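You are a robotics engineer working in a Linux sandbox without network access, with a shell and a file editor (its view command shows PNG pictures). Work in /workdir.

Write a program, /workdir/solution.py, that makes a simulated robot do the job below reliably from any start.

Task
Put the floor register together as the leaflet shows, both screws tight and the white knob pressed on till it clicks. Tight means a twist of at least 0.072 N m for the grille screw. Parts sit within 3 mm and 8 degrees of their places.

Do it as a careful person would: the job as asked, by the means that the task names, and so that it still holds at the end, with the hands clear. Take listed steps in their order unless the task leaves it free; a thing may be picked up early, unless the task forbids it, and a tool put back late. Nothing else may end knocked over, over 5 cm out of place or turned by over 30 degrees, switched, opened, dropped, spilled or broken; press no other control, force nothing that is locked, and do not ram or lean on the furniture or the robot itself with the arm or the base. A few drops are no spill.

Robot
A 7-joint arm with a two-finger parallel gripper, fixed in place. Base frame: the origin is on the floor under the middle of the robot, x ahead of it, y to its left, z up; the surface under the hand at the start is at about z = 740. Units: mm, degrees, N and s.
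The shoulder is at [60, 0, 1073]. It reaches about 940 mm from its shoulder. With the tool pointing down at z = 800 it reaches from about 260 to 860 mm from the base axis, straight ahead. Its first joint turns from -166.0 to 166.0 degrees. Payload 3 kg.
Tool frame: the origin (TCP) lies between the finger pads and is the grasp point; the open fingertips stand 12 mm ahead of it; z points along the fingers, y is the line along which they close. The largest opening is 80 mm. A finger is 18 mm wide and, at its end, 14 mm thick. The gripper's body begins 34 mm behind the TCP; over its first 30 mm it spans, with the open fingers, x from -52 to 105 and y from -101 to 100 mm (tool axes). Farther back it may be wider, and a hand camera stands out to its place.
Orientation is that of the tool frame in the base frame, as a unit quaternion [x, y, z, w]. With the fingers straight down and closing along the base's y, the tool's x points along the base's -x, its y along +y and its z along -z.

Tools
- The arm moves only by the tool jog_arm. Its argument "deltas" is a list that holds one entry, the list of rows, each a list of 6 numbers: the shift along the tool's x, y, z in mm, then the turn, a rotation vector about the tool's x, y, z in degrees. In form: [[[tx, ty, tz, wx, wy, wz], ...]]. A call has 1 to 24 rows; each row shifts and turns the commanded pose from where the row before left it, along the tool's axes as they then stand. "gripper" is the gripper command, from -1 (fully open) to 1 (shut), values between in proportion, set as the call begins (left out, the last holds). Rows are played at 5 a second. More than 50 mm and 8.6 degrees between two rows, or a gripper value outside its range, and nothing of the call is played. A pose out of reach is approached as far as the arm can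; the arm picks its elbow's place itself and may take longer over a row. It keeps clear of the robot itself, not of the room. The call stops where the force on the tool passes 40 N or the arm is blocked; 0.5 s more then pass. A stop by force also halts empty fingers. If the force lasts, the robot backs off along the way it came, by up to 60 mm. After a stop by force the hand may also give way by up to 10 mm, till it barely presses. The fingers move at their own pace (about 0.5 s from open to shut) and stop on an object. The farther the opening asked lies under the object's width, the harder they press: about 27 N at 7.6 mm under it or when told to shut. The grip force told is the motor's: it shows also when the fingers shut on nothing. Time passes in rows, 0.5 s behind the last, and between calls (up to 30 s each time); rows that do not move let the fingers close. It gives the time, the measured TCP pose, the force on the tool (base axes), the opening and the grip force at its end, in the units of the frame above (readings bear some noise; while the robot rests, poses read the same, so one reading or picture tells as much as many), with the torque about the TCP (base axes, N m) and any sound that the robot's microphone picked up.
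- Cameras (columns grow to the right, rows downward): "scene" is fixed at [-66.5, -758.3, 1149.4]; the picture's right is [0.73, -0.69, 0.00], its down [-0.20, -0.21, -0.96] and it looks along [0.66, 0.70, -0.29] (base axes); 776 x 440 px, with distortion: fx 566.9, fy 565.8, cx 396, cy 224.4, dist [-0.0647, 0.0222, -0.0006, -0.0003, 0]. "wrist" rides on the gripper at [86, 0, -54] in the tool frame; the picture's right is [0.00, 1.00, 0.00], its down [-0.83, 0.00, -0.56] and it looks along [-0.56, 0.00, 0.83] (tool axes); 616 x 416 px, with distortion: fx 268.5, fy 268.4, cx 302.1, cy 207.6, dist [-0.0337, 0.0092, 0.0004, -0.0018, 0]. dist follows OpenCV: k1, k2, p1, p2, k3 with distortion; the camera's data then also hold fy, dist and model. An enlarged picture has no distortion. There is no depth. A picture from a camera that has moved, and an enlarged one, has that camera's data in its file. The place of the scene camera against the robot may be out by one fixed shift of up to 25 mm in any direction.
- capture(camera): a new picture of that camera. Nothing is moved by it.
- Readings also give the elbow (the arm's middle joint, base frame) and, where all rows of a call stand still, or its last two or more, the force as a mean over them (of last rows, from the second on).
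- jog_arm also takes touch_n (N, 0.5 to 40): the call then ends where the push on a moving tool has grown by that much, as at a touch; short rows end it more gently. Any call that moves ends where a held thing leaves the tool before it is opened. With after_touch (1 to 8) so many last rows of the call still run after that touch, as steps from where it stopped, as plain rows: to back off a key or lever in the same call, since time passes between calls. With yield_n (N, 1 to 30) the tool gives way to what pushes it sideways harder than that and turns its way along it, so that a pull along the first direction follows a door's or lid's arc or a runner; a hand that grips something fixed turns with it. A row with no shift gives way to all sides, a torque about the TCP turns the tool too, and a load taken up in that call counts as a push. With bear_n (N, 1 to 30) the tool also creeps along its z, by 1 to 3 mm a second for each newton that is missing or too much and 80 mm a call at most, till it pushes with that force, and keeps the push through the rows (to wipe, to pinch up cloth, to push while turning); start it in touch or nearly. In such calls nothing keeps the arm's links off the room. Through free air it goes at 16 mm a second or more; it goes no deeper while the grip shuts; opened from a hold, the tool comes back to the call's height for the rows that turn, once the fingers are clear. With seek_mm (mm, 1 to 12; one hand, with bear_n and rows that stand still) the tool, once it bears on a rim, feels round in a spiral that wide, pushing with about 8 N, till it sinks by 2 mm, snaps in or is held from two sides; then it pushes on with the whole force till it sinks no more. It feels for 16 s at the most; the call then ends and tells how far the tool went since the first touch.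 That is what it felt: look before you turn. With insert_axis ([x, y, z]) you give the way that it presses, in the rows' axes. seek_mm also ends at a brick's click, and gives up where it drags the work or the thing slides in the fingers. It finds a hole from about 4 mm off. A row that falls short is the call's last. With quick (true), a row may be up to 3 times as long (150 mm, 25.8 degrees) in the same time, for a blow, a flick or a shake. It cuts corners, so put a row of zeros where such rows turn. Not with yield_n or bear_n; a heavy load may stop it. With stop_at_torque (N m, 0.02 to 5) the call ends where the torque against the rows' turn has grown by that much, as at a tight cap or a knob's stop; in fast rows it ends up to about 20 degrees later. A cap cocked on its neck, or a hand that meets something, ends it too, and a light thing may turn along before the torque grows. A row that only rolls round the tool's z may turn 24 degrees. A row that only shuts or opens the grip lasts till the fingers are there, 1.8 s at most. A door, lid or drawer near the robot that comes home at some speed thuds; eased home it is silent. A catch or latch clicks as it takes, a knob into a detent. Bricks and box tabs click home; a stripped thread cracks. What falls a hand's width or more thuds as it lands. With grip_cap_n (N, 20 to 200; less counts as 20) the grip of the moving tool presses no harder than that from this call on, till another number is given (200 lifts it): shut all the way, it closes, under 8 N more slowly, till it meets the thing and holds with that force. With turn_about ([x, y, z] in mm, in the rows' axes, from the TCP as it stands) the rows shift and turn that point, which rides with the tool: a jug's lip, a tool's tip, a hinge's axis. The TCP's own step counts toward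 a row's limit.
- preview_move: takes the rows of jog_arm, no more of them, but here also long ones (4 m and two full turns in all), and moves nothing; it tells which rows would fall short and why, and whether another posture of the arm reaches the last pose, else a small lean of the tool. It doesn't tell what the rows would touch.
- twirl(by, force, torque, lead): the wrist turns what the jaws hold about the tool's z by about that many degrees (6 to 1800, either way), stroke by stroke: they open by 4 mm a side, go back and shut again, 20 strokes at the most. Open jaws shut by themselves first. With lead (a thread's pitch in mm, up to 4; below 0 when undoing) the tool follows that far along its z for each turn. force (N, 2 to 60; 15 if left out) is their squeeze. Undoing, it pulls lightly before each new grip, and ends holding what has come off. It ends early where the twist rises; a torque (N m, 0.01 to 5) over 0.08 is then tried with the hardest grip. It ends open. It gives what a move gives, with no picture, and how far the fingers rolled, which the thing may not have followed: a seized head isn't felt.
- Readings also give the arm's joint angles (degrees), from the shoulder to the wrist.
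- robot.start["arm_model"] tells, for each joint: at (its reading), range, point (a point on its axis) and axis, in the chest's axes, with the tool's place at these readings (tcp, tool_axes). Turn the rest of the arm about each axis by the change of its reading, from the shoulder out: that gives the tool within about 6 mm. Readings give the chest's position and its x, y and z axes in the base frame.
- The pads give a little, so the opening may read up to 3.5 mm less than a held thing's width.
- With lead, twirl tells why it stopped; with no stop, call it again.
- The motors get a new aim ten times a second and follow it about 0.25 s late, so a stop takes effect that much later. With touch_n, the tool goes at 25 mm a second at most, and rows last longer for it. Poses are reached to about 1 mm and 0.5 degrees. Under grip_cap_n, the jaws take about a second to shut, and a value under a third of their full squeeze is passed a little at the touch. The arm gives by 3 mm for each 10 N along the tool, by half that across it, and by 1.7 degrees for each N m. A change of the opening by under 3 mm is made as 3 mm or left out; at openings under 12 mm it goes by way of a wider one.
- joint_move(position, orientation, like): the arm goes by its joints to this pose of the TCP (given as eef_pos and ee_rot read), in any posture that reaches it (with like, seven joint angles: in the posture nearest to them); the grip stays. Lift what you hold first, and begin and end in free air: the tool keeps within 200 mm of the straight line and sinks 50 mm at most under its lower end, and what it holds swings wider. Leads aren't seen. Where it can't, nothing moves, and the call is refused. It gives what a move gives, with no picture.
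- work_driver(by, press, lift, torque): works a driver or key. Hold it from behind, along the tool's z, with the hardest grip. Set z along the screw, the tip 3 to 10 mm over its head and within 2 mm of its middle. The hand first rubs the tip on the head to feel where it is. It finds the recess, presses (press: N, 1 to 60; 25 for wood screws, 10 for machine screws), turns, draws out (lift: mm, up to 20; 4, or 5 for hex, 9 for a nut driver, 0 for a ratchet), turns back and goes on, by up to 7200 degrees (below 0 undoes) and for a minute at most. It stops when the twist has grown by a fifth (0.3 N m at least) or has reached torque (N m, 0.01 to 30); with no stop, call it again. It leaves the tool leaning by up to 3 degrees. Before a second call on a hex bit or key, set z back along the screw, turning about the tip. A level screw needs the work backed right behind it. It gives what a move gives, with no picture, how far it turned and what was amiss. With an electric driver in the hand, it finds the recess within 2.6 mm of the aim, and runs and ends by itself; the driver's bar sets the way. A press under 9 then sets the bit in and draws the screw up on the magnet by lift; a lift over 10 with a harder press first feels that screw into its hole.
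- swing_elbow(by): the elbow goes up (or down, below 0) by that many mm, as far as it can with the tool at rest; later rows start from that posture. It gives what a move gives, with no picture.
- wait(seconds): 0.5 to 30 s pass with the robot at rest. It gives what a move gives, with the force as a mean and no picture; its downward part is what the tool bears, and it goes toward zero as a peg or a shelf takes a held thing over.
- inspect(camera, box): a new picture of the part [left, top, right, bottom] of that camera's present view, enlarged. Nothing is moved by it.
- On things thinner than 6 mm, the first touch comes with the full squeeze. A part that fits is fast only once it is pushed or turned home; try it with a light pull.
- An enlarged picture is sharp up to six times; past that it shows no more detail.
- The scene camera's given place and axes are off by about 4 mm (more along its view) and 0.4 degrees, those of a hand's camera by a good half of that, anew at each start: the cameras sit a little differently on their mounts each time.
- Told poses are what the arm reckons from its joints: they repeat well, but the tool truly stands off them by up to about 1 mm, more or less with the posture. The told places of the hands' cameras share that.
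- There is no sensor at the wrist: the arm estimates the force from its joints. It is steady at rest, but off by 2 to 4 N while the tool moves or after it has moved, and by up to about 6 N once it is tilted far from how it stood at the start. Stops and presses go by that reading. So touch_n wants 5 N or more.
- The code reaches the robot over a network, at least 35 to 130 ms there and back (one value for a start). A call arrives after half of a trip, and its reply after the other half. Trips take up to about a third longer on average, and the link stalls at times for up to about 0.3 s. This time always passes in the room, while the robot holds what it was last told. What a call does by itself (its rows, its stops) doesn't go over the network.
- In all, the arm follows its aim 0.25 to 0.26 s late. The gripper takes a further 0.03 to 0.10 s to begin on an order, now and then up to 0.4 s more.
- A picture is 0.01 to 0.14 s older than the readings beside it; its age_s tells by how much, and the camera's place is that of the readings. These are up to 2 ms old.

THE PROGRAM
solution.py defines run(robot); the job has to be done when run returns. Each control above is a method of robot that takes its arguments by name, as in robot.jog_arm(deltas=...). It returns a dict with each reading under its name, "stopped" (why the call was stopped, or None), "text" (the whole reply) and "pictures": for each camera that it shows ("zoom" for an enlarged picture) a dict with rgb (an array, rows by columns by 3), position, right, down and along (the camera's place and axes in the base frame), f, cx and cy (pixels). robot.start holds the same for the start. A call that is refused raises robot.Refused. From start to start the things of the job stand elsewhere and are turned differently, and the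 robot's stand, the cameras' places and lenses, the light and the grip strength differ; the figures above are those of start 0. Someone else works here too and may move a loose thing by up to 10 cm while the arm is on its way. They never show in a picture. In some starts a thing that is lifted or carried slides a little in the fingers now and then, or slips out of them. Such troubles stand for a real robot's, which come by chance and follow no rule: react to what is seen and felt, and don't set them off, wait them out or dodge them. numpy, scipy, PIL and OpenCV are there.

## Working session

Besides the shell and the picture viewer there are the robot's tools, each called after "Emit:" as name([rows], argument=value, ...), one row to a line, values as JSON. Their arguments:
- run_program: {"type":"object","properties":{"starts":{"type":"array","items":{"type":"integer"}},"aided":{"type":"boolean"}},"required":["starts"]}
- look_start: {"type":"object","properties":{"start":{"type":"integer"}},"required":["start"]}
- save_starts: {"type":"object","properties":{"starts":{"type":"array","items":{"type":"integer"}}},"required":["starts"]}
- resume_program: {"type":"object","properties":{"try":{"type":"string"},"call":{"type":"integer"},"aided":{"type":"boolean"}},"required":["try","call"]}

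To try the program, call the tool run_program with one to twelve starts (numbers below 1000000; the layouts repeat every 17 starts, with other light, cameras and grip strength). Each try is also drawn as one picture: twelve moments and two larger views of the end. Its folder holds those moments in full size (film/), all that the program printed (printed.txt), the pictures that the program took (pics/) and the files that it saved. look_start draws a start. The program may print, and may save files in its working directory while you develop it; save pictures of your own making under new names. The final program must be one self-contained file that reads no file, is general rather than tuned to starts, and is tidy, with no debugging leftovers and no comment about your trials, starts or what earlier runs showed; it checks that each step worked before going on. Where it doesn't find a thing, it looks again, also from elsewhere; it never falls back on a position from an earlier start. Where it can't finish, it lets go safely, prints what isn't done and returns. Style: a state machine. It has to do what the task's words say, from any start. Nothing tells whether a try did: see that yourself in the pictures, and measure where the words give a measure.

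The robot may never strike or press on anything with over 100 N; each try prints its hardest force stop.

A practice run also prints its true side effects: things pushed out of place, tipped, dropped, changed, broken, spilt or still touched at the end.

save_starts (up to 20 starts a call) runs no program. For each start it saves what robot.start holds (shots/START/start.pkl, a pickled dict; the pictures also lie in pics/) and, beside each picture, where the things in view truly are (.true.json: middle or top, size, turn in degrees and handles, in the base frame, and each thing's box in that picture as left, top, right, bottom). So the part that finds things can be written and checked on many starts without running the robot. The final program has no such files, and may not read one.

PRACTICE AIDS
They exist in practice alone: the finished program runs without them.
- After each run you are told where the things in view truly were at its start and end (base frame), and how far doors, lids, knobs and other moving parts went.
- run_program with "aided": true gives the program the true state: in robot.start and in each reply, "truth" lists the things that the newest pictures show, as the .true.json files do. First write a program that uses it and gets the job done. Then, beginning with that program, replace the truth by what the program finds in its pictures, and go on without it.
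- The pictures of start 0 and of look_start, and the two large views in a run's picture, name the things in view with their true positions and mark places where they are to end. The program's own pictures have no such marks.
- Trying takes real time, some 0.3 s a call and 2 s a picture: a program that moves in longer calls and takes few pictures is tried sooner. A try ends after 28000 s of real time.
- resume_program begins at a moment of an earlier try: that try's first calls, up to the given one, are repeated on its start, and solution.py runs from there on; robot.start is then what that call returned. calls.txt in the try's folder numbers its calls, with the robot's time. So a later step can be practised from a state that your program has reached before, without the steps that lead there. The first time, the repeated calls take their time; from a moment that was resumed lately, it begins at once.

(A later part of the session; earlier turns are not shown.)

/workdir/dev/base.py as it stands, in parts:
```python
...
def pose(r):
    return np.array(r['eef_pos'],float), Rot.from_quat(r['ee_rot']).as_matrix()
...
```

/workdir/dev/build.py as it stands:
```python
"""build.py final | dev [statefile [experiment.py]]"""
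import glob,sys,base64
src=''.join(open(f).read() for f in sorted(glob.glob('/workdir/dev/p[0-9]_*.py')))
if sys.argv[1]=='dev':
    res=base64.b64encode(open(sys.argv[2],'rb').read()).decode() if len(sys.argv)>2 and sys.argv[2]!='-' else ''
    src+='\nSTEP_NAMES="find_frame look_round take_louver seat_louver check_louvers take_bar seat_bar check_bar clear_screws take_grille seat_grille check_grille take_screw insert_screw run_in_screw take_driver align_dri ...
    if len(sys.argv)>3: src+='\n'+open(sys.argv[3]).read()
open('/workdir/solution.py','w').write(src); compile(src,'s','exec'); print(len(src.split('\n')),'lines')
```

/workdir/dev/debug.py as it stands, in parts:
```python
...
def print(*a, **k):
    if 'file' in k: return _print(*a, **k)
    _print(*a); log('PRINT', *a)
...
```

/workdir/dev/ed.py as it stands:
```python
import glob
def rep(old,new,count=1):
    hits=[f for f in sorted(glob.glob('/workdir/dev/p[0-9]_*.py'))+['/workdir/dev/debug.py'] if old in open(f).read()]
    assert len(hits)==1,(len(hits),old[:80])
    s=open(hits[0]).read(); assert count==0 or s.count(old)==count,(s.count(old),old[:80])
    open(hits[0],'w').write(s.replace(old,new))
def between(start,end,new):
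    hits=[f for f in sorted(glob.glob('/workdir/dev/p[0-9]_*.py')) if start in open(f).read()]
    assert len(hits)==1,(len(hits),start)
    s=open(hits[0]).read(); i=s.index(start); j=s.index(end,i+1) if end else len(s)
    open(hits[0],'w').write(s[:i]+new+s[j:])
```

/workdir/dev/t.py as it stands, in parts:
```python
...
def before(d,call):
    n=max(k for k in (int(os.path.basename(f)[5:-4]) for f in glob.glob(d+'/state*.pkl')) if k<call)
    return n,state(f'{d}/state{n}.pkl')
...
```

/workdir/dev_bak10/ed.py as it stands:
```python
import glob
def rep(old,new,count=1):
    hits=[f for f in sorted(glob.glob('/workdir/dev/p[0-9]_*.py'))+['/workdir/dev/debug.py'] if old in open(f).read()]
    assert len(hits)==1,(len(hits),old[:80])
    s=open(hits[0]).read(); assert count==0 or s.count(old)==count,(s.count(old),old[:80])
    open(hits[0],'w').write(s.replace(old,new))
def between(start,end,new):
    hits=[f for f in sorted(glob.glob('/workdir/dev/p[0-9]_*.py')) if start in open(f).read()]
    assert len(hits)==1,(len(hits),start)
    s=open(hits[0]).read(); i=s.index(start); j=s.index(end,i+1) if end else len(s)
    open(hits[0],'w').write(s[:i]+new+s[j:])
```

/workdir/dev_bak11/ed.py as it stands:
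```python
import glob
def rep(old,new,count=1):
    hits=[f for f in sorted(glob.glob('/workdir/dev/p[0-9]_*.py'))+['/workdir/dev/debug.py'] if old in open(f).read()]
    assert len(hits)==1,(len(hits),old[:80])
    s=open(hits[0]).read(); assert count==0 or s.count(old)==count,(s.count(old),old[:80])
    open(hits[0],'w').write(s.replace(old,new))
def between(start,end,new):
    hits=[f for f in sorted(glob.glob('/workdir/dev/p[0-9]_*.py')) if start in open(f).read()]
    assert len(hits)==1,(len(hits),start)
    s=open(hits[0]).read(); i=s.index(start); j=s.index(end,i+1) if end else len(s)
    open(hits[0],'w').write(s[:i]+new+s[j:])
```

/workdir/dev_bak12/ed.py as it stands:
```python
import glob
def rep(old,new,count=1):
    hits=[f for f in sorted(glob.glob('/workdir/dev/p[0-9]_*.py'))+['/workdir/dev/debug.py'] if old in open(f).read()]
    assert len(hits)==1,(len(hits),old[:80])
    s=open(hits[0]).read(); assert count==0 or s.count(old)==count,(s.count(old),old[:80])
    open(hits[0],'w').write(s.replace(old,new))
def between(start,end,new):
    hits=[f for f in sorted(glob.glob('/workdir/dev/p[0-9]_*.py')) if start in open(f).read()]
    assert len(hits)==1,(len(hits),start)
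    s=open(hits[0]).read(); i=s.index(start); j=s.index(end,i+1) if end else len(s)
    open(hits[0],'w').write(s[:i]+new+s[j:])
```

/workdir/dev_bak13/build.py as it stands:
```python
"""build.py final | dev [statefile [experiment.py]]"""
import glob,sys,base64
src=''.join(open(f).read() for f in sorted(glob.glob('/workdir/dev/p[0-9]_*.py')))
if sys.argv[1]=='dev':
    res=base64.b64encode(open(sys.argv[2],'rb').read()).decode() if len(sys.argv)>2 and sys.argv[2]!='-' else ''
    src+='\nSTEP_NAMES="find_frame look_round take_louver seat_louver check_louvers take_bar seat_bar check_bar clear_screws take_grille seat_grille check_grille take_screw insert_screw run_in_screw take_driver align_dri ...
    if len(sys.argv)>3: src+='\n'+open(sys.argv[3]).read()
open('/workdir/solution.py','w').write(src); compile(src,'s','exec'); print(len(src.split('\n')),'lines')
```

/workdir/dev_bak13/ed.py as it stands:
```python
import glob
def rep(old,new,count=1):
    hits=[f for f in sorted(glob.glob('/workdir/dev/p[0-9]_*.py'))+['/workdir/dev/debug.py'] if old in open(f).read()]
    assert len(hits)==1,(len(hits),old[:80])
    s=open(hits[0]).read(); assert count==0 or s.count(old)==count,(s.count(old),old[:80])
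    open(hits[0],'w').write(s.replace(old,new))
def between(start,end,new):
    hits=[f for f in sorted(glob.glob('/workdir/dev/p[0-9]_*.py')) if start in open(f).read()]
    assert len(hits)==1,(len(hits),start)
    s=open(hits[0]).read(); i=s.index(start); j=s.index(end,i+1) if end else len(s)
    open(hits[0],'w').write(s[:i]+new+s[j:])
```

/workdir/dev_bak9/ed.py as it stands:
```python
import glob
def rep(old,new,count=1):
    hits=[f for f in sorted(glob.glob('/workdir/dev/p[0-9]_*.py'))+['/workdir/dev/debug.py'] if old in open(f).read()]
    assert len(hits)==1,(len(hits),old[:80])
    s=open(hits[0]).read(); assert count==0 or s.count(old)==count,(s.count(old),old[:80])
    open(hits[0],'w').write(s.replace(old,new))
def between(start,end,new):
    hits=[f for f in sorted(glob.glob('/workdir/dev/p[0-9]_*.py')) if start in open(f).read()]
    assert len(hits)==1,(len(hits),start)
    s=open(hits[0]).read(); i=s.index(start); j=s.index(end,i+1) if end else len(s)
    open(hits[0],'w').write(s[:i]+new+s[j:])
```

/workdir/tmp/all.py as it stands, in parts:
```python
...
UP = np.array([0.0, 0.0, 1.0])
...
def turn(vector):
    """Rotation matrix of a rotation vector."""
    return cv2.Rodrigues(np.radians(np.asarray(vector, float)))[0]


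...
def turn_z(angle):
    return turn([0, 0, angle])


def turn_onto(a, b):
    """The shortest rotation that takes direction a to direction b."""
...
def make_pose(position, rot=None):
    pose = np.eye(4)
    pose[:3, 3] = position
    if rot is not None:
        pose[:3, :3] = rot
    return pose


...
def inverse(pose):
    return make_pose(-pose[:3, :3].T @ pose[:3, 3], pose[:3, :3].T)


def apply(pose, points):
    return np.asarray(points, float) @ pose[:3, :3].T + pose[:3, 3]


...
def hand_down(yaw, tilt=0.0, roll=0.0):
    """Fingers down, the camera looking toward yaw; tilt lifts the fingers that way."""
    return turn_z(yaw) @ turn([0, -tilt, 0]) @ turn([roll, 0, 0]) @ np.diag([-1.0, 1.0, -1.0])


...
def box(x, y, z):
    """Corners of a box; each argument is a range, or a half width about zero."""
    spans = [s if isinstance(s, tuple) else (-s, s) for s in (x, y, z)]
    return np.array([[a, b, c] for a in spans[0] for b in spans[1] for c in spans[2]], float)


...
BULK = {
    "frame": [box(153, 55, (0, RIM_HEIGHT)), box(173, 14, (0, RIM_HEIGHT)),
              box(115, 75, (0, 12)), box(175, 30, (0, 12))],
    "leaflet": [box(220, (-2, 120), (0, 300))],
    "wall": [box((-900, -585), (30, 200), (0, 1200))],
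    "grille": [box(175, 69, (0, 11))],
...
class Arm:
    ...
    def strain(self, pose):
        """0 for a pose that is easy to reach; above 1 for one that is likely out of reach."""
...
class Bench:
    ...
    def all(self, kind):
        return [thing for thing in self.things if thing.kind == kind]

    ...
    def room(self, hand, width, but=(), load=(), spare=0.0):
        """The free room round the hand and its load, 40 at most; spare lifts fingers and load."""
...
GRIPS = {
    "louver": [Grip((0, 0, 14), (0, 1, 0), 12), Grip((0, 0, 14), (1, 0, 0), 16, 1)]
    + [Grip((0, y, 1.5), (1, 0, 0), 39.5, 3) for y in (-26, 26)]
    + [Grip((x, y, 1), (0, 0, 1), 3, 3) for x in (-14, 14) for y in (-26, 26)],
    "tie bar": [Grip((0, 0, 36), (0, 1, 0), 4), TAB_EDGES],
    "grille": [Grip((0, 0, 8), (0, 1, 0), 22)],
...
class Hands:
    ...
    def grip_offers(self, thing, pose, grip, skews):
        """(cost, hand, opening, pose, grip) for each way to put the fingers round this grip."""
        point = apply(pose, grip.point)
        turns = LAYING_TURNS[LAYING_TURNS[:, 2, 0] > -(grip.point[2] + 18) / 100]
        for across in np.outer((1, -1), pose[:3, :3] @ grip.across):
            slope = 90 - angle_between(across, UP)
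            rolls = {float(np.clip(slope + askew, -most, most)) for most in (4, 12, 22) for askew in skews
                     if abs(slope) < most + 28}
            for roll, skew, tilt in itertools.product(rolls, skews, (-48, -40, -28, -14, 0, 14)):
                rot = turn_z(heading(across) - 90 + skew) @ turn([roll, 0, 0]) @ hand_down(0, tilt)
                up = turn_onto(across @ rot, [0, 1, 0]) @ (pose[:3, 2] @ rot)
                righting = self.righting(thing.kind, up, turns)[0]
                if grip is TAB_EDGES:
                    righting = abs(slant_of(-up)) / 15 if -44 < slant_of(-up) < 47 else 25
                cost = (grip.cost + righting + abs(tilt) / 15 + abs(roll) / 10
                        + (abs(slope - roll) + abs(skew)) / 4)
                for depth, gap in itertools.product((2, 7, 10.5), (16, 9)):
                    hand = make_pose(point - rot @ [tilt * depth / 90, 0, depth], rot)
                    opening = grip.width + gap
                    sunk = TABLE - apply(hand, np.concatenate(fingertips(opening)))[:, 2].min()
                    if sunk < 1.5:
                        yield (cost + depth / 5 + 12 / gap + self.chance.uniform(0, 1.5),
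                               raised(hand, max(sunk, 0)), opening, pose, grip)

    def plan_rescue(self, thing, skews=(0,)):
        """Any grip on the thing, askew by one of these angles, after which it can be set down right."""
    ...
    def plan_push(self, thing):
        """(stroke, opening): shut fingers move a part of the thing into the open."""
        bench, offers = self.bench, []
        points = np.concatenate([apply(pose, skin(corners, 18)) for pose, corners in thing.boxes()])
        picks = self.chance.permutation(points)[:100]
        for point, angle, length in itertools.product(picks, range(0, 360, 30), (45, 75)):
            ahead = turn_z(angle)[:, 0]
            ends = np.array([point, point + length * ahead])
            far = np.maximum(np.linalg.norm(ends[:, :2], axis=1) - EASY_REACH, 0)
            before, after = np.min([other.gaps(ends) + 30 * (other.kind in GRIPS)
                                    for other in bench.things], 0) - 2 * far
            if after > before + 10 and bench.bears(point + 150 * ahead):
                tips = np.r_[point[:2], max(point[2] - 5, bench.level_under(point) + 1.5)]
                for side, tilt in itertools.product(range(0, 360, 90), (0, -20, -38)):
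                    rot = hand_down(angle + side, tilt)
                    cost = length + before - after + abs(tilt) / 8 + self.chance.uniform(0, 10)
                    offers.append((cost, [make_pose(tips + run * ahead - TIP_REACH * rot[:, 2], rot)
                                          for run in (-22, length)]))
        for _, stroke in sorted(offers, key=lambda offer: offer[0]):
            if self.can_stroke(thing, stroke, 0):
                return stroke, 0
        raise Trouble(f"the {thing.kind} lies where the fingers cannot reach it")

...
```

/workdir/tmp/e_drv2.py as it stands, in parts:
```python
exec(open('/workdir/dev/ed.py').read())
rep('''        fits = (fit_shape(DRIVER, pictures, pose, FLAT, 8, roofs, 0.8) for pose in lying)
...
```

View /workdir/tmp/a.png

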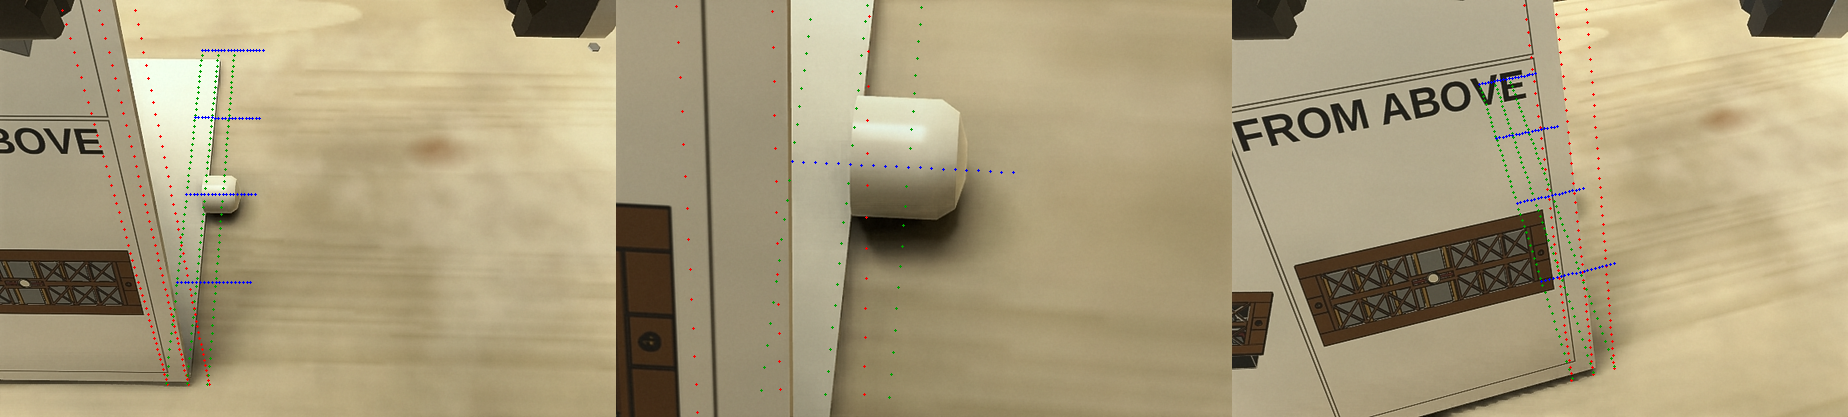

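```bash
cd /workdir && cat > tmp/k265b.py <<'EOF'
exec(open('/workdir/dev/t.py').read())
d='runs/076_start265'
for name,bulk in (('old',[box(220,(-2,120),(0,300))]),('new',[box(216,(-2,10),(0,300)),box(200,(10,120),(0,300))]),('tight',[box(213,(-2,8),(0,300)),box(190,(8,120),(0,300))])):
    BULK['leaflet']=bulk
    n,job=before(d,710); L=job.bench.all('leaflet')[0]; job.mishaps=[]; Li=inverse(L.pose)
    for sk in ((0,),(0,18,-18)):
        t=time.time(); p=job.plan_rescue(job.stray,sk)
        print(name,sk,p and (round(p[0],1),apply(Li,p[1][:3,3]),(Li@p[1])[:3,2],(Li@p[1])[:3,1],round(job.arm.strain(p[1]),2),round(job.bench.room(p[1],p[2],spare=3),1),p[4]),round(time.time()-t))
    try: st,_=job.plan_push(job.stray); print('push',[apply(Li@q,[0,0,12.5]).round() for q in st],(Li@st[0])[:3,2])
    except Trouble as e: print(e)
EOF
python3 tmp/k265b.py
```

```text
old (0,) None 4
old (0, 18, -18) None 33
the knob lies where the fingers cannot reach it
new (0,) None 4
new (0, 18, -18) None 36
the knob lies where the fingers cannot reach it
tight (0,) None 4
tight (0, 18, -18) None 37
the knob lies where the fingers cannot reach it
```

```bash
cd /workdir && cat > tmp/k265c.py <<'EOF'
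exec(open('/workdir/dev/t.py').read())
d='runs/076_start265'
BULK['leaflet']=[box(214,(-2,8),(0,300)),box(195,(8,120),(0,300))]
n,job=before(d,710); L=job.bench.all('leaflet')[0]; Li=inverse(L.pose); mid=apply(job.stray.pose,[0,0,11])
for tgt,w,lab in ((mid+3*UP,30,'grip'),(mid+L.pose[:3,1]*20-6*UP,0,'behind'),(mid-L.pose[:3,1]*20-6*UP,0,'front')):
  out=[]
  for az in range(0,360,15):
    for lean in range(0,66,5):
      for spin in range(0,360,15):
        z=turn_z(az)@turn([0,-lean,0])@[0,0,-1]
        rot=turn_onto([0,0,-1],z)@hand_down(spin); hand=make_pose(tgt-(10 if w else 12.5)*z,rot)
        s=job.arm.strain(hand)
        if s<1.15:
            r=job.bench.room(hand,w,spare=6)
            if r>1: out.append((s,r,az,lean,(Li@hand)[:3,2].round(2),(Li@hand)[:3,1].round(2)))
  out.sort(key=lambda o:o[0]); print(lab,len(out))
  for o in out[:5]: print('  ',*[np.round(v,2) for v in o])
EOF
time python3 tmp/k265c.py
```

```text
grip 2
   0.19 3.5 90 25 [-0.42  0.01 -0.91] [-0.02 -1.    0.  ]
   0.67 2.67 105 25 [-0.41 -0.1  -0.91] [ 0.01 -0.99  0.11]
behind 5
   0 1.39 60 30 [-0.43  0.26 -0.87] [ 0.16 -0.92 -0.35]
   0.12 2.8 75 25 [-0.41  0.12 -0.91] [-0.04 -0.99 -0.11]
   0.63 3.83 90 25 [-0.42  0.01 -0.91] [-0.02 -1.    0.  ]
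   0.63 1.89 90 25 [-0.42  0.01 -0.91] [ 0.22 -0.97 -0.11]
   1.12 3.2 105 25 [-0.41 -0.1  -0.91] [ 0.01 -0.99  0.11]
front 1
   0.29 1.41 105 25 [-0.41 -0.1  -0.91] [ 0.01 -0.99  0.11]
real	0m29.294s
user	0m29.015s
sys	0m0.119s
```

```bash
cd /workdir && cat > tmp/e_leaf.py <<'EOF'
exec(open('/workdir/dev/ed.py').read())
rep('"leaflet": [box(220, (-2, 120), (0, 300))],','"leaflet": [box(215, (-2, 8), (0, 300)), box(200, (-2, 120), (0, 300))],')
rep('itertools.product(rolls, skews, (-48, -40, -28, -14, 0, 14))','itertools.product(rolls, skews, (-48, -40, -28, -14, 0, 14, 26))')
rep('itertools.product(range(0, 360, 90), (0, -20, -38))','itertools.product(range(0, 360, 90), (0, -20, -38, 26))')
EOF
python3 tmp/e_leaf.py; sed -i "s/^for name,bulk in .*/for name,bulk in (('now',BULK['leaflet']),):/" tmp/k265b.py; python3 tmp/k265b.py; grep -n "leaflet" dev/p*.py
```

```text
now (0,) None 5
now (0, 18, -18) None 37
the knob lies where the fingers cannot reach it
dev/p2_parts.py:55:# The leaflet is known by the four drawings in its lower row; its origin is under its front edge.
dev/p2_parts.py:106:    "leaflet": [box(215, (-2, 8), (0, 300)), box(200, (-2, 120), (0, 300))],
dev/p3_arm.py:216:        pose = self.pose @ LEAFLET_LEAN if self.kind == "leaflet" else self.pose
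dev/p3_arm.py:264:        """Whether the register or the leaflet stands in the line of sight to a point outside it."""
dev/p3_arm.py:266:                  if thing.kind in ("frame", "grille", "leaflet")]
dev/p4_job.py:279:        self.find_leaflet(pictures)
dev/p4_job.py:287:    def find_leaflet(self, pictures):
dev/p4_job.py:289:        known = bench.all("leaflet")
dev/p4_job.py:299:            bench.add("leaflet", best.pose)
dev/p4_job.py:301:            raise Trouble("the leaflet is not in sight")
dev/p6_screws.py:9:                          if thing.kind in ("frame", "leaflet", "driver", "louver", "screw", "head")]
dev/p6_screws.py:66:                                     if thing.kind in ("frame", "leaflet")))
dev/p9_run.py:137:                (not self.bench.all("leaflet"), self.look_round),
```

```bash
cd /workdir && cat > tmp/k265d.py <<'EOF'
exec(open('/workdir/dev/t.py').read())
d='runs/076_start265'
n,job=before(d,710); L=job.bench.all('leaflet')[0]; Li=inverse(L.pose); th=job.stray
print(len(job.mishaps))
axis=np.array([0,0,1])
out=[]
for spin in range(0,360,15):
    pose=th.pose@make_pose([0,0,0],turn(axis*spin))
    for o in job.grip_offers(th,pose,GRIPS['knob'][0],(0,)):
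        s=job.arm.strain(o[1]); r=job.bench.room(o[1],o[2],[th],(),3)
        out.append((round(r,1),round(s,2),o[2],apply(Li,o[1][:3,3]).round(1),(Li@o[1])[:3,2].round(2),(Li@o[1])[:3,1].round(2),round(o[0],1)))
out=[o for o in out if o[1]<1.3]; out.sort(key=lambda o:-o[0])
for o in out[:12]: print(*o)
EOF
python3 tmp/k265d.py
```

```text
2
-5.5 1.09 35.5 [221.2  98.8  21.1] [-0.44 -0.18 -0.88] [-0.02 -0.98  0.21] 13.6
-5.5 1.09 28.5 [221.2  98.8  21.1] [-0.44 -0.18 -0.88] [-0.02 -0.98  0.21] 14.1
-5.5 1.09 35.5 [221.2  98.8  21.1] [-0.44 -0.18 -0.88] [-0.02 -0.98  0.21] 9.6
-5.5 1.09 28.5 [221.2  98.8  21.1] [-0.44 -0.18 -0.88] [-0.02 -0.98  0.21] 10.6
-5.5 1.09 35.5 [221.2  98.8  21.1] [-0.44 -0.18 -0.88] [-0.02 -0.98  0.21] 14.1
-5.5 1.09 28.5 [221.2  98.8  21.1] [-0.44 -0.18 -0.88] [-0.02 -0.98  0.21] 15.3
-5.5 1.09 35.5 [221.2  98.8  21.1] [-0.44 -0.18 -0.88] [-0.02 -0.98  0.21] 9.9
-5.5 1.09 28.5 [221.2  98.8  21.1] [-0.44 -0.18 -0.88] [-0.02 -0.98  0.21] 10.4
-5.6 0.47 35.5 [221.2  97.3  21.4] [-0.44 -0.06 -0.9 ] [-0.02 -1.    0.07] 15.4
-5.6 0.47 28.5 [221.2  97.3  21.4] [-0.44 -0.06 -0.9 ] [-0.02 -1.    0.07] 15.7
-5.6 0.47 35.5 [221.2  97.3  21.4] [-0.44 -0.06 -0.9 ] [-0.02 -1.    0.07] 11.1
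-5.6 0.47 28.5 [221.2  97.3  21.4] [-0.44 -0.06 -0.9 ] [-0.02 -1.    0.07] 12.1
```

```bash
cd /workdir && sed -i 's/"leaflet": \[box(215, (-2, 8), (0, 300)), box(200, (-2, 120), (0, 300))\],/"leaflet": [box(214, (-2, 8), (0, 300)), box(188, (-2, 120), (0, 300))],/' dev/p2_parts.py && python3 tmp/k265b.py; grep -n "STEP\|TROUBLE\|feel\|BAR" runs/076_start259/log.txt | awk '/STEP take_bar/{f=1} /STEP clear_screws/{f=0} f' | cut -c1-170 | head -70
```

```text
now (0,) (np.float64(15.2), array([221.16,  96.51,  21.38]), array([-0.44,  0.01, -0.9 ]), array([-0.02, -1.  ,  0.  ]), np.float64(0.18), 1.3, Grip(point=(0, 0, 8), across=(0, 1, 0), width=19.5, cost=0.0)) 1
now (0, 18, -18) (np.float64(14.8), array([221.16,  96.51,  21.38]), array([-0.44,  0.01, -0.9 ]), array([-0.02, -1.  ,  0.  ]), np.float64(0.18), 1.3, Grip(point=(0, 0, 8), across=(0, 1, 0), width=19.5, cost=0.0)) 4
the knob lies where the fingers cannot reach it
142:[199 309s] STEP take_bar
143:[203 314s]   fit#66 BAR refit d [ 2.54  1.38  0.   -0.78  0.   -0.81] score 0.79 n 380 at [ 669.11 -301.59  745.  ] 83.8
144:[207 320s]   fit#67 BAR refit d [0.   0.55 0.   0.52 0.   0.12] score 0.88 n 284 at [ 668.57 -301.53  744.99] 83.9
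145:[209 324s]    feel [ -0.  -0. -57.] False h 43.6 aim [-1.41  2.69 -1.38] F [-0.3, 0.0, -0.2]
148:[213 330s] STEP seat_bar
149:[218 338s]   fit#68 BAR lower_bar d [ 0.   -0.12  0.    0.01 -0.    0.27] score 0.33 n 138 at [595.62  47.82 782.29] 90.3
153:[223 344s]    feel [ -0.  -0. -22.] True h 73.0 aim [0. 0. 0.] F [-1.6, -0.3, -0.3]
155:[224 345s]    feel [ -0.   -0.  -20.4] True h 73.0 aim [0. 0. 0.] F [-1.0, -0.6, 0.7]
156:[227 348s]   fit#70 BAR lower_bar d [ 0.   -0.05  0.    0.01  0.    0.24] score 0.33 n 137 at [594.65  49.32 782.4 ] 90.1
160:[229 350s]    feel [ -0.  -0. -22.] True h 73.0 aim [0. 0. 0.] F [-1.3, -0.5, -1.0]
162:[230 352s]    feel [ -0.   -0.  -20.4] True h 73.0 aim [0. 0. 0.] F [-1.1, -0.1, -0.8]
163:[233 354s]   fit#72 BAR lower_bar d [ 0.    0.18  0.   -0.02  0.   -0.22] score 0.43 n 139 at [593.62  49.32 782.8 ] 89.6
167:[236 358s]    feel [ -0.  -0. -22.] True h 72.9 aim [0. 0. 0.] F [-0.2, -0.9, 1.4]
169:[237 360s]    feel [ -0.    -0.   -20.29] True h 72.9 aim [0. 0. 0.] F [-0.6, -1.0, 0.7]
170:[240 362s]   fit#74 BAR lower_bar d [ 0.    0.33  0.   -0.04 -0.   -0.13] score 0.42 n 137 at [594.07  50.02 782.89] 89.7
174:[243 366s]    feel [ -0.  -0. -22.] True h 73.1 aim [0. 0. 0.] F [1.7, -1.0, -0.7]
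176:[244 368s]    feel [ -0.    -0.   -20.49] True h 73.1 aim [0. 0. 0.] F [0.9, -0.1, -1.3]
177:[247 370s]   fit#76 BAR lower_bar d [-0.    0.06  0.   -0.01  0.   -0.24] score 0.51 n 138 at [593.04  49.22 782.6 ] 89.9
181:[250 374s]    feel [ -0.  -0. -22.] True h 72.8 aim [0. 0. 0.] F [-2.2, -0.2, 1.3]
183:[251 375s]    feel [ -0.    -0.   -20.19] True h 72.8 aim [0. 0. 0.] F [-1.5, -0.4, 0.4]
184:[254 378s]   fit#78 BAR lower_bar d [ 0.    0.04  0.   -0.01 -0.    0.32] score 0.38 n 138 at [595.57  49.67 783.1 ] 90.5
188:[257 382s]    feel [ -0.  -0. -22.] True h 73.0 aim [0. 0. 0.] F [-3.0, -1.1, 0.9]
190:[258 383s]    feel [ -0.   -0.  -20.4] True h 73.0 aim [0. 0. 0.] F [-3.4, -0.6, 0.9]
191:[258 383s] TROUBLE seat_bar the tie bar does not go down onto the pins
193:[260 386s] STEP seat_bar
194:[265 391s]   fit#80 BAR lower_bar d [-0.    0.02  0.   -0.   -0.   -0.03] score 0.33 n 138 at [595.94  50.02 782.79] 90.1
198:[269 396s]    feel [ -0.  -0. -22.] True h 73.0 aim [0. 0. 0.] F [-1.1, -0.3, -0.8]
200:[270 398s]    feel [ -0.   -0.  -20.4] True h 73.0 aim [0. 0. 0.] F [-1.7, -1.2, 0.8]
201:[273 400s]   fit#82 BAR lower_bar d [-0.    0.14  0.   -0.02 -0.   -0.11] score 0.53 n 138 at [593.81  48.62 782.9 ] 90.0
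205:[275 402s]    feel [ -0.  -0. -22.] True h 72.9 aim [0. 0. 0.] F [0.4, -0.6, 1.5]
207:[276 404s]    feel [ -0.    -0.   -20.29] True h 72.9 aim [0. 0. 0.] F [0.7, -0.7, 0.4]
208:[279 406s]   fit#84 BAR lower_bar d [ 0.   -0.11  0.    0.01  0.    0.02] score 0.39 n 138 at [594.32  49.22 782.69] 90.2
212:[282 410s]    feel [ -0.  -0. -22.] True h 73.1 aim [0. 0. 0.] F [-1.7, -0.2, 0.1]
214:[283 412s]    feel [ -0.    -0.   -20.49] True h 73.1 aim [0. 0. 0.] F [-1.2, 0.0, 0.1]
215:[286 414s]   fit#86 BAR lower_bar d [ 0.   -0.12  0.    0.01  0.    0.34] score 0.31 n 138 at [595.08  49.48 782.59] 90.0
219:[289 418s]    feel [ -0.  -0. -22.] True h 72.8 aim [0. 0. 0.] F [1.9, -1.1, -1.0]
221:[290 420s]    feel [ -0.    -0.   -20.19] True h 72.8 aim [0. 0. 0.] F [0.2, 1.4, -0.8]
222:[293 422s]   fit#88 BAR lower_bar d [ 0.   -0.08 -0.    0.01 -0.    0.09] score 0.37 n 139 at [593.58  49.52 782.69] 90.1
226:[297 427s]    feel [ -0.  -0. -22.] True h 73.0 aim [0. 0. 0.] F [-2.6, -1.0, 0.5]
228:[298 428s]    feel [ -0.   -0.  -20.4] True h 73.0 aim [0. 0. 0.] F [-2.6, 0.8, 0.2]
229:[301 431s]   fit#90 BAR lower_bar d [-0.   -0.14  0.    0.02 -0.    0.51] score 0.38 n 137 at [596.31  49.77 782.5 ] 90.3
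233:[304 435s]    feel [ -0.  -0. -22.] True h 73.0 aim [0. 0. 0.] F [-0.2, -0.5, 0.0]
235:[305 436s]    feel [ -0.    -0.   -20.39] True h 73.0 aim [0. 0. 0.] F [0.5, 0.1, -0.6]
236:[305 436s] TROUBLE seat_bar the tie bar does not go down onto the pins
239:[310 446s]    feel [ -0.  -0. -17.] True h 58.8 aim [0. 0. 0.] F [0.0, 0.3, 0.0]
241:[313 450s] STEP find_stray
242:[337 479s]   fit#92 BAR_BACK fit_long[0.87, 0.87, 0.86, 0.85, 0.36] d [ -2.08   1.59 -13.8    0.21  -1.03  -0.35] score 0.87 n 405 at [ 669.64 -300.82  744.21] -95.6
243:[337 479s]   fit#93 BAR_BACK fit_long[0.9, 0.89, 0.89, 0.88, 0.87] d [-8.04  0.24 -0.49  0.22 -0.11 -0.03] score 0.90 n 403 at [ 669.86 -301.08  743.72] -95.6
245:[337 479s] STEP check_louvers
253:[341 487s] STEP take_bar
254:[345 492s]   fit#101 BAR refit d [-0.08 -0.01  0.    0.47  0.   -0.1 ] score 0.79 n 379 at [ 669.86 -301.    745.  ] -95.7
255:[349 498s]   fit#102 BAR refit d [ 0.  -0.1  0.  -0.7 -0.   0.2] score 0.91 n 276 at [ 669.76 -300.99  745.  ] -95.5
256:[351 502s]    feel [ -0.  -0. -57.] False h 45.6 aim [0.35 0.42 0.61] F [0.2, 0.6, 0.1]
259:[356 509s] STEP seat_bar
260:[362 520s]   fit#103 BAR lower_bar d [-0.    0.36  0.   -0.04 -0.    0.23] score 0.77 n 163 at [592.39  49.59 784.7 ] 90.3
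263:[368 529s]    feel [ -0.  -0. -22.] False h 56.7 aim [ 0.33 -0.86  4.79] F [-2.7, -2.5, 6.8]
265:[371 534s] STEP check_bar
266:[375 540s]   fit#105 BAR_BACK bar_seated d [-0.3   0.06  0.21  0.   -0.41 -0.28] score 0.81 n 205 at [594.45  49.66 759.21] -90.4
```

```bash
cd /workdir && python3 dev/lint.py | grep -v "unused local"; python3 dev/build.py dev runs/076_start265/state693.pkl; sed -n '/RESUME/,$p' dev/debug.py | head -40 | cut -c1-240
```

```text
used once: []
unknown attrs: {'TONES'}
long lines 0 of 2788
2955 lines
        if RESUME:
            S = Unkeep(io.BytesIO(base64.b64decode(RESUME))).load(); job = restore(robot, S)
            if 'experiment' in globals(): experiment(job)
            else: job.work(getattr(job, S['step'])); print('undone', job.undone())
        else: _run(robot)
    except Exception:
        log(traceback.format_exc()); _print(traceback.format_exc()[-900:])
    _print(f"calls {DBG['calls']} pics {DBG['pics']} sim {DBG['t']:.0f}s real {time.time() - t0:.0f}s cpu {time.process_time():.0f}s")
_take = Camera.take
TAKES = []
def take(s, *a, **k):
    p = _take(s, *a, **k)
    TAKES.append(dict(call=DBG['calls'], pose=p.pose, tint=p.tint, hiders=p.hiders, hand=s.arm.pose, width=s.arm.width, mount=s.mount, who=sys._getframe(1).f_code.co_name, step=DBG.get('step')))
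    pickle.dump(TAKES, open('takes.pkl', 'wb')); return p
Camera.take = take

_mb = Job.measure_bit
def measure_bit(s):
    _mb(s); log('   bit', s.driver_tip(), s.slant())
Job.measure_bit = measure_bit
_drive = Job.drive
def drive(s, x, top, yaw):
    log('   drive', x, 'top', top - s.hole(x)); r = _drive(s, x, top, yaw); log('   drive ->', r); return r
Job.drive = drive
```

Emit:
resume_program(try="076_start265", call=693)

```text
start 265: the program ran to its end; ended at 2707 s after 519 calls; force stops 0; side effects: none; picture: runs/077_start265/film.png
truly, at the start (base frame, mm): louver middle [402.0, 327.0, 750.0], turned -83.0 degrees; louver middle [481.0, 446.0, 750.0], turned -88.0 degrees; louver middle [524.0, 583.0, 750.0], turned -133.0 degrees; louver middle [352.0, 441.0, 750.0], turned 143.0 degrees; louver middle [511.0, 342.0, 750.0], turned 25.0 degrees; louver middle [363.0, 583.0, 750.0], turned 64.0 degrees; louver middle [643.0, 354.0, 750.0], turned -156.0 degrees; tie bar middle [566.0, -289.0, 772.0], turned -81.0 degrees; floor grille middle [397.0, 87.0, 745.0], turned -90.0 degrees; grille screw middle [642.0, -244.0, 743.0], turned -99.0 degrees; grille screw middle [658.0, -354.0, 743.0], turned -17.0 degrees; slide knob middle [754.0, -252.0, 749.0], turned -102.0 degrees
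truly, at the end (base frame, mm): louver middle [545.0, 99.0, 762.0], turned -90.0 degrees; louver middle [545.0, 225.0, 762.0], turned -90.0 degrees; louver middle [545.0, 183.0, 762.0], turned -90.0 degrees; louver middle [545.0, 57.0, 762.0], turned -90.0 degrees; louver middle [545.0, 141.0, 762.0], turned -90.0 degrees; tie bar middle [545.0, 99.0, 786.0], turned 90.0 degrees; floor grille middle [544.0, 99.0, 795.0], turned -90.0 degrees; grille screw middle [544.0, -63.0, 795.0], turned 88.0 degrees; slide knob middle [756.0, -205.0, 750.0], turned -179.0 degrees; slotted block middle [566.0, -289.0, 749.0], turned -81.0 degrees; screw block middle [490.0, -190.0, 749.0], turned -90.0 degrees; leaflet middle [753.0, 15.0, 873.0], turned -89.0 degrees; cross screwdriver middle [379.0, -289.0, 755.0], turned -124.0 degrees
find_stray: the knob is nowhere in sight
take_knob: the knob does not stand handy
take_stray: the hand has no way to its pose
take_stray: the hand has no way to its pose
take_stray: the hand has no way to its pose
take_stray: the hand has no way to its pose
take_stray: the hand has no way to its pose
push_stray: the knob lies where the fingers cannot reach it
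push_stray: the knob lies where the fingers cannot reach it
push_stray: the knob lies where the fingers cannot reach it
push_stray: the knob lies where the fingers cannot reach it
push_stray: the knob lies where the fingers cannot reach it
push_stray: the knob lies where the fingers cannot reach it
push_stray: the knob lies where the fingers cannot reach it
push_stray: the knob lies where the fingers cannot reach it
undone ['the knob', 'the knob to find or put in its place']
calls 1212 pics 103 sim 2707s real 1322s cpu 705s
```

```bash
cd /workdir && grep -n "STEP\|SEARCH\|TROUBLE\|locate_knob" runs/077_start265/log.txt | cut -c1-170 | head -48
```

```text
1:[693 0s] STEP find_stray
2:[711 1538s]   fit#1 KNOB_BODY locate_knob[0.38, 0.37, 0.31, 0.29, 0.29] d [0. 0. 0. 0. 0. 0.] score 0.38 n 545 at [ 748.85 -198.87  755.04] -90.0
3:[711 1538s]    locate_knob [306.79 202.9    9.5 ] -> None
4:[739 1573s]   fit#2 KNOB_BODY locate_knob[0.26, 0.25, 0.24, 0.23, 0.22] d [0. 0. 0. 0. 0. 0.] score 0.26 n 566 at [ 419.74 -237.23  779.  ] 120.0
5:[739 1573s]    locate_knob [ 335.6  -127.15   43.31] -> None
6:[755 1594s]   fit#3 KNOB_BODY locate_knob[0.39, 0.35, 0.35, 0.35, 0.34] d [0. 0. 0. 0. 0. 0.] score 0.39 n 566 at [694.86  40.35 746.31] 70.0
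7:[755 1594s]    locate_knob [ 51.21 148.76   9.5 ] -> None
8:[767 1607s]   fit#4 KNOB_BODY locate_knob[0.25, 0.24, 0.23, 0.23, 0.22] d [0. 0. 0. 0. 0. 0.] score 0.25 n 554 at [666.12 115.56 771.2 ] 80.0
9:[767 1607s]    locate_knob [-20.47 137.5    9.5 ] -> None
10:[787 1632s]   fit#5 KNOB_BODY locate_knob[0.55, 0.47, 0.46, 0.44, 0.43] d [0. 0. 0. 0. 0. 0.] score 0.55 n 584 at [559.87 102.79 814.4 ] 180.0
11:[787 1632s]    locate_knob [-1.29  9.23 70.5 ] -> None
12:[799 1650s]   fit#6 KNOB_BODY locate_knob[0.51, 0.51, 0.5, 0.43, 0.41] d [0. 0. 0. 0. 0. 0.] score 0.51 n 548 at [538.69  64.43 818.85] 0.0
13:[799 1650s]    locate_knob [33.93  5.29 70.5 ] -> None
14:[811 1667s]   fit#7 KNOB_BODY locate_knob[0.47, 0.45, 0.45, 0.4, 0.38] d [0. 0. 0. 0. 0. 0.] score 0.47 n 613 at [548.56  46.43 810.57] -90.0
15:[811 1667s]    locate_knob [61.33  4.48 70.5 ] -> None
16:[823 1685s]   fit#8 KNOB_BODY locate_knob[0.41, 0.41, 0.39, 0.38, 0.36] d [0. 0. 0. 0. 0. 0.] score 0.41 n 484 at [524.48 164.97 809.62] 90.0
17:[823 1685s]    locate_knob [-70.99 -21.25  70.5 ] -> None
18:[835 1702s]   fit#9 KNOB_BODY locate_knob[0.49, 0.48, 0.48, 0.45, 0.39] d [0. 0. 0. 0. 0. 0.] score 0.49 n 539 at [537.43 131.   819.66] 0.0
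19:[835 1702s]    locate_knob [-29.48   4.55  70.5 ] -> None
20:[847 1718s]   fit#10 KNOB_BODY locate_knob[0.44, 0.44, 0.44, 0.44, 0.43] d [0. 0. 0. 0. 0. 0.] score 0.44 n 639 at [552.6   19.87 797.56] -90.0
21:[847 1718s]    locate_knob [88.73  5.24 70.5 ] -> None
22:[867 1741s] SEARCH knob [349.73 209.49 135.3 ] -> None []
23:[867 1741s] TROUBLE find_stray the knob is nowhere in sight
25:[869 1745s] STEP take_knob
36:[901 1784s] TROUBLE take_knob the knob does not stand handy
38:[902 1787s] STEP find_stray
39:[921 1822s]   fit#19 KNOB_BODY locate_knob[0.61, 0.51, 0.4, 0.4, 0.38] d [0. 0. 0. 0. 0. 0.] score 0.61 n 538 at [ 756.03 -194.65  750.48] -90.0
40:[921 1822s]    locate_knob [310.05 205.44   9.5 ] -> (array([294.61, 211.37,  10.48]), array([ 1., -0.,  0.]))
41:[921 1822s] SEARCH knob [288.41 288.65   0.  ] -> (array([294.61, 211.37,  10.48]), 'x', array([ 0., -0., -1.]), 'z', array([ 1., -0.,  0.])) []
42:[921 1822s] STEP take_stray
43:[921 1822s] TROUBLE take_stray the hand has no way to its pose
45:[925 1834s] STEP find_stray
46:[944 1862s]   fit#20 KNOB_BODY locate_knob[0.64, 0.52, 0.47, 0.45, 0.43] d [0. 0. 0. 0. 0. 0.] score 0.64 n 461 at [ 754.67 -195.08  752.13] -90.0
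47:[944 1862s]    locate_knob [305.36 210.8    9.5 ] -> (array([295.05, 210.01,  12.13]), array([ 1., -0.,  0.]))
48:[944 1862s] SEARCH knob [294.61 211.37  10.48] -> (array([295.05, 210.01,  12.13]), 'x', array([ 0., -0., -1.]), 'z', array([ 1., -0.,  0.])) []
49:[944 1862s] STEP take_stray
50:[944 1862s] TROUBLE take_stray the hand has no way to its pose
52:[948 1874s] STEP find_stray
53:[969 1918s]   fit#21 KNOB_BODY locate_knob[0.72, 0.65, 0.45, 0.45, 0.42] d [0. 0. 0. 0. 0. 0.] score 0.72 n 512 at [ 755.99 -194.92  750.44] -90.0
54:[969 1918s]    locate_knob [305.8  211.32   9.5 ] -> (array([294.89, 211.33,  10.44]), array([ 1., -0.,  0.]))
55:[969 1918s] SEARCH knob [295.05 210.01  12.13] -> (array([294.89, 211.33,  10.44]), 'x', array([ 0., -0., -1.]), 'z', array([ 1., -0.,  0.])) []
56:[969 1918s] STEP take_stray
57:[969 1918s] TROUBLE take_stray the hand has no way to its pose
59:[973 1933s] STEP find_stray
60:[996 1984s]   fit#22 KNOB_BODY locate_knob[0.69, 0.58, 0.51, 0.48, 0.48] d [0. 0. 0. 0. 0. 0.] score 0.69 n 459 at [ 756.16 -194.59  750.07] -90.0
61:[996 1984s]    locate_knob [305.65 210.74   9.5 ] -> (array([294.55, 211.49,  10.07]), array([ 1., -0.,  0.]))
62:[996 1984s] SEARCH knob [294.89 211.33  10.44] -> (array([294.55, 211.49,  10.07]), 'x', array([ 0., -0., -1.]), 'z', array([ 1., -0.,  0.])) []
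63:[996 1984s] STEP take_stray
```

```bash
cd /workdir && ls && diff -r dev_bak13 dev | head -80
```

```text
dev
dev_bak1
dev_bak10
dev_bak11
dev_bak12
dev_bak13
dev_bak2
dev_bak3
dev_bak4
dev_bak5
dev_bak6
dev_bak7
dev_bak8
dev_bak9
pics
runs
shots
solution.py
start0
tmp
diff -r dev_bak13/p2_parts.py dev/p2_parts.py
106c106
<     "leaflet": [box(220, (-2, 120), (0, 300))],
---
>     "leaflet": [box(214, (-2, 8), (0, 300)), box(188, (-2, 120), (0, 300))],
diff -r dev_bak13/p4_job.py dev/p4_job.py
682c682
<             for roll, skew, tilt in itertools.product(rolls, skews, (-48, -40, -28, -14, 0, 14)):
---
>             for roll, skew, tilt in itertools.product(rolls, skews, (-48, -40, -28, -14, 0, 14, 26)):
747c747
<                 for side, tilt in itertools.product(range(0, 360, 90), (0, -20, -38)):
---
>                 for side, tilt in itertools.product(range(0, 360, 90), (0, -20, -38, 26)):
```

```bash
cd /workdir && mkdir -p dev_bak14 && cp dev/p*.py dev_bak14/ && cp dev_bak13/p*.py dev/ && python3 dev/build.py final && python3 dev/lint.py | grep -v "unused local"; wc -l solution.py; diff tmp/final_075.py solution.py; grep -n -i -E "open\(|pickle|imwrite|truth|debug|trial|start [0-9]" solution.py
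```

```text
2789 lines
used once: []
unknown attrs: {'TONES'}
long lines 0 of 2788
2788 solution.py
1453,1454c1453,1456
<         fits = [self.fit_long(long, pictures, ends) for long in LONG[kind]
<                 for ends in self.spines(long, pictures, place, half)[:1]]
---
>         lines = [(long, ends) for long in LONG[kind] for ends in self.spines(long, pictures, place, half)[:1]]
>         fits = [self.fit_long(long, pictures, ends) for long, ends in lines]
>         if kind == "driver" and best_fit(fits).score < 0.45:
>             fits += [self.fit_by_cap(pictures, ends.mean(0)) for _, ends in lines]
1456a1459,1469
> 
>     def fit_by_cap(self, pictures, cap):
>         """The best fit of a driver on the table with a cap there; the grille may hide the other."""
>         roofs = self.bench.hiders([thing for thing in self.bench.things if thing.kind != "grille"], 1)
>         lying = [nudged(flat_pose(*cap[:2], yaw), DRIVER_LIE) @ make_pose([-along, 0, 0])
>                  for along in (-17, 65) for yaw in range(0, 360, 12)]
>         lying.sort(key=lambda pose: -filling(DRIVER.solids[1], pose, pictures))
>         whole = best_fit(fit_shape(DRIVER, pictures, pose, FLAT, 8, roofs, 0.8) for pose in lying[:16])
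>         caps = fit_shape(DRIVER_CAPS, pictures, whole.pose, (2, 2, 2, 0, 1, 1), 3, roofs, 0.8)
>         shown = max(filling(solid, caps.pose, pictures) for solid in DRIVER_CAPS.solids)
>         return caps._replace(score=caps.score * shown * (caps.count > 80))
```

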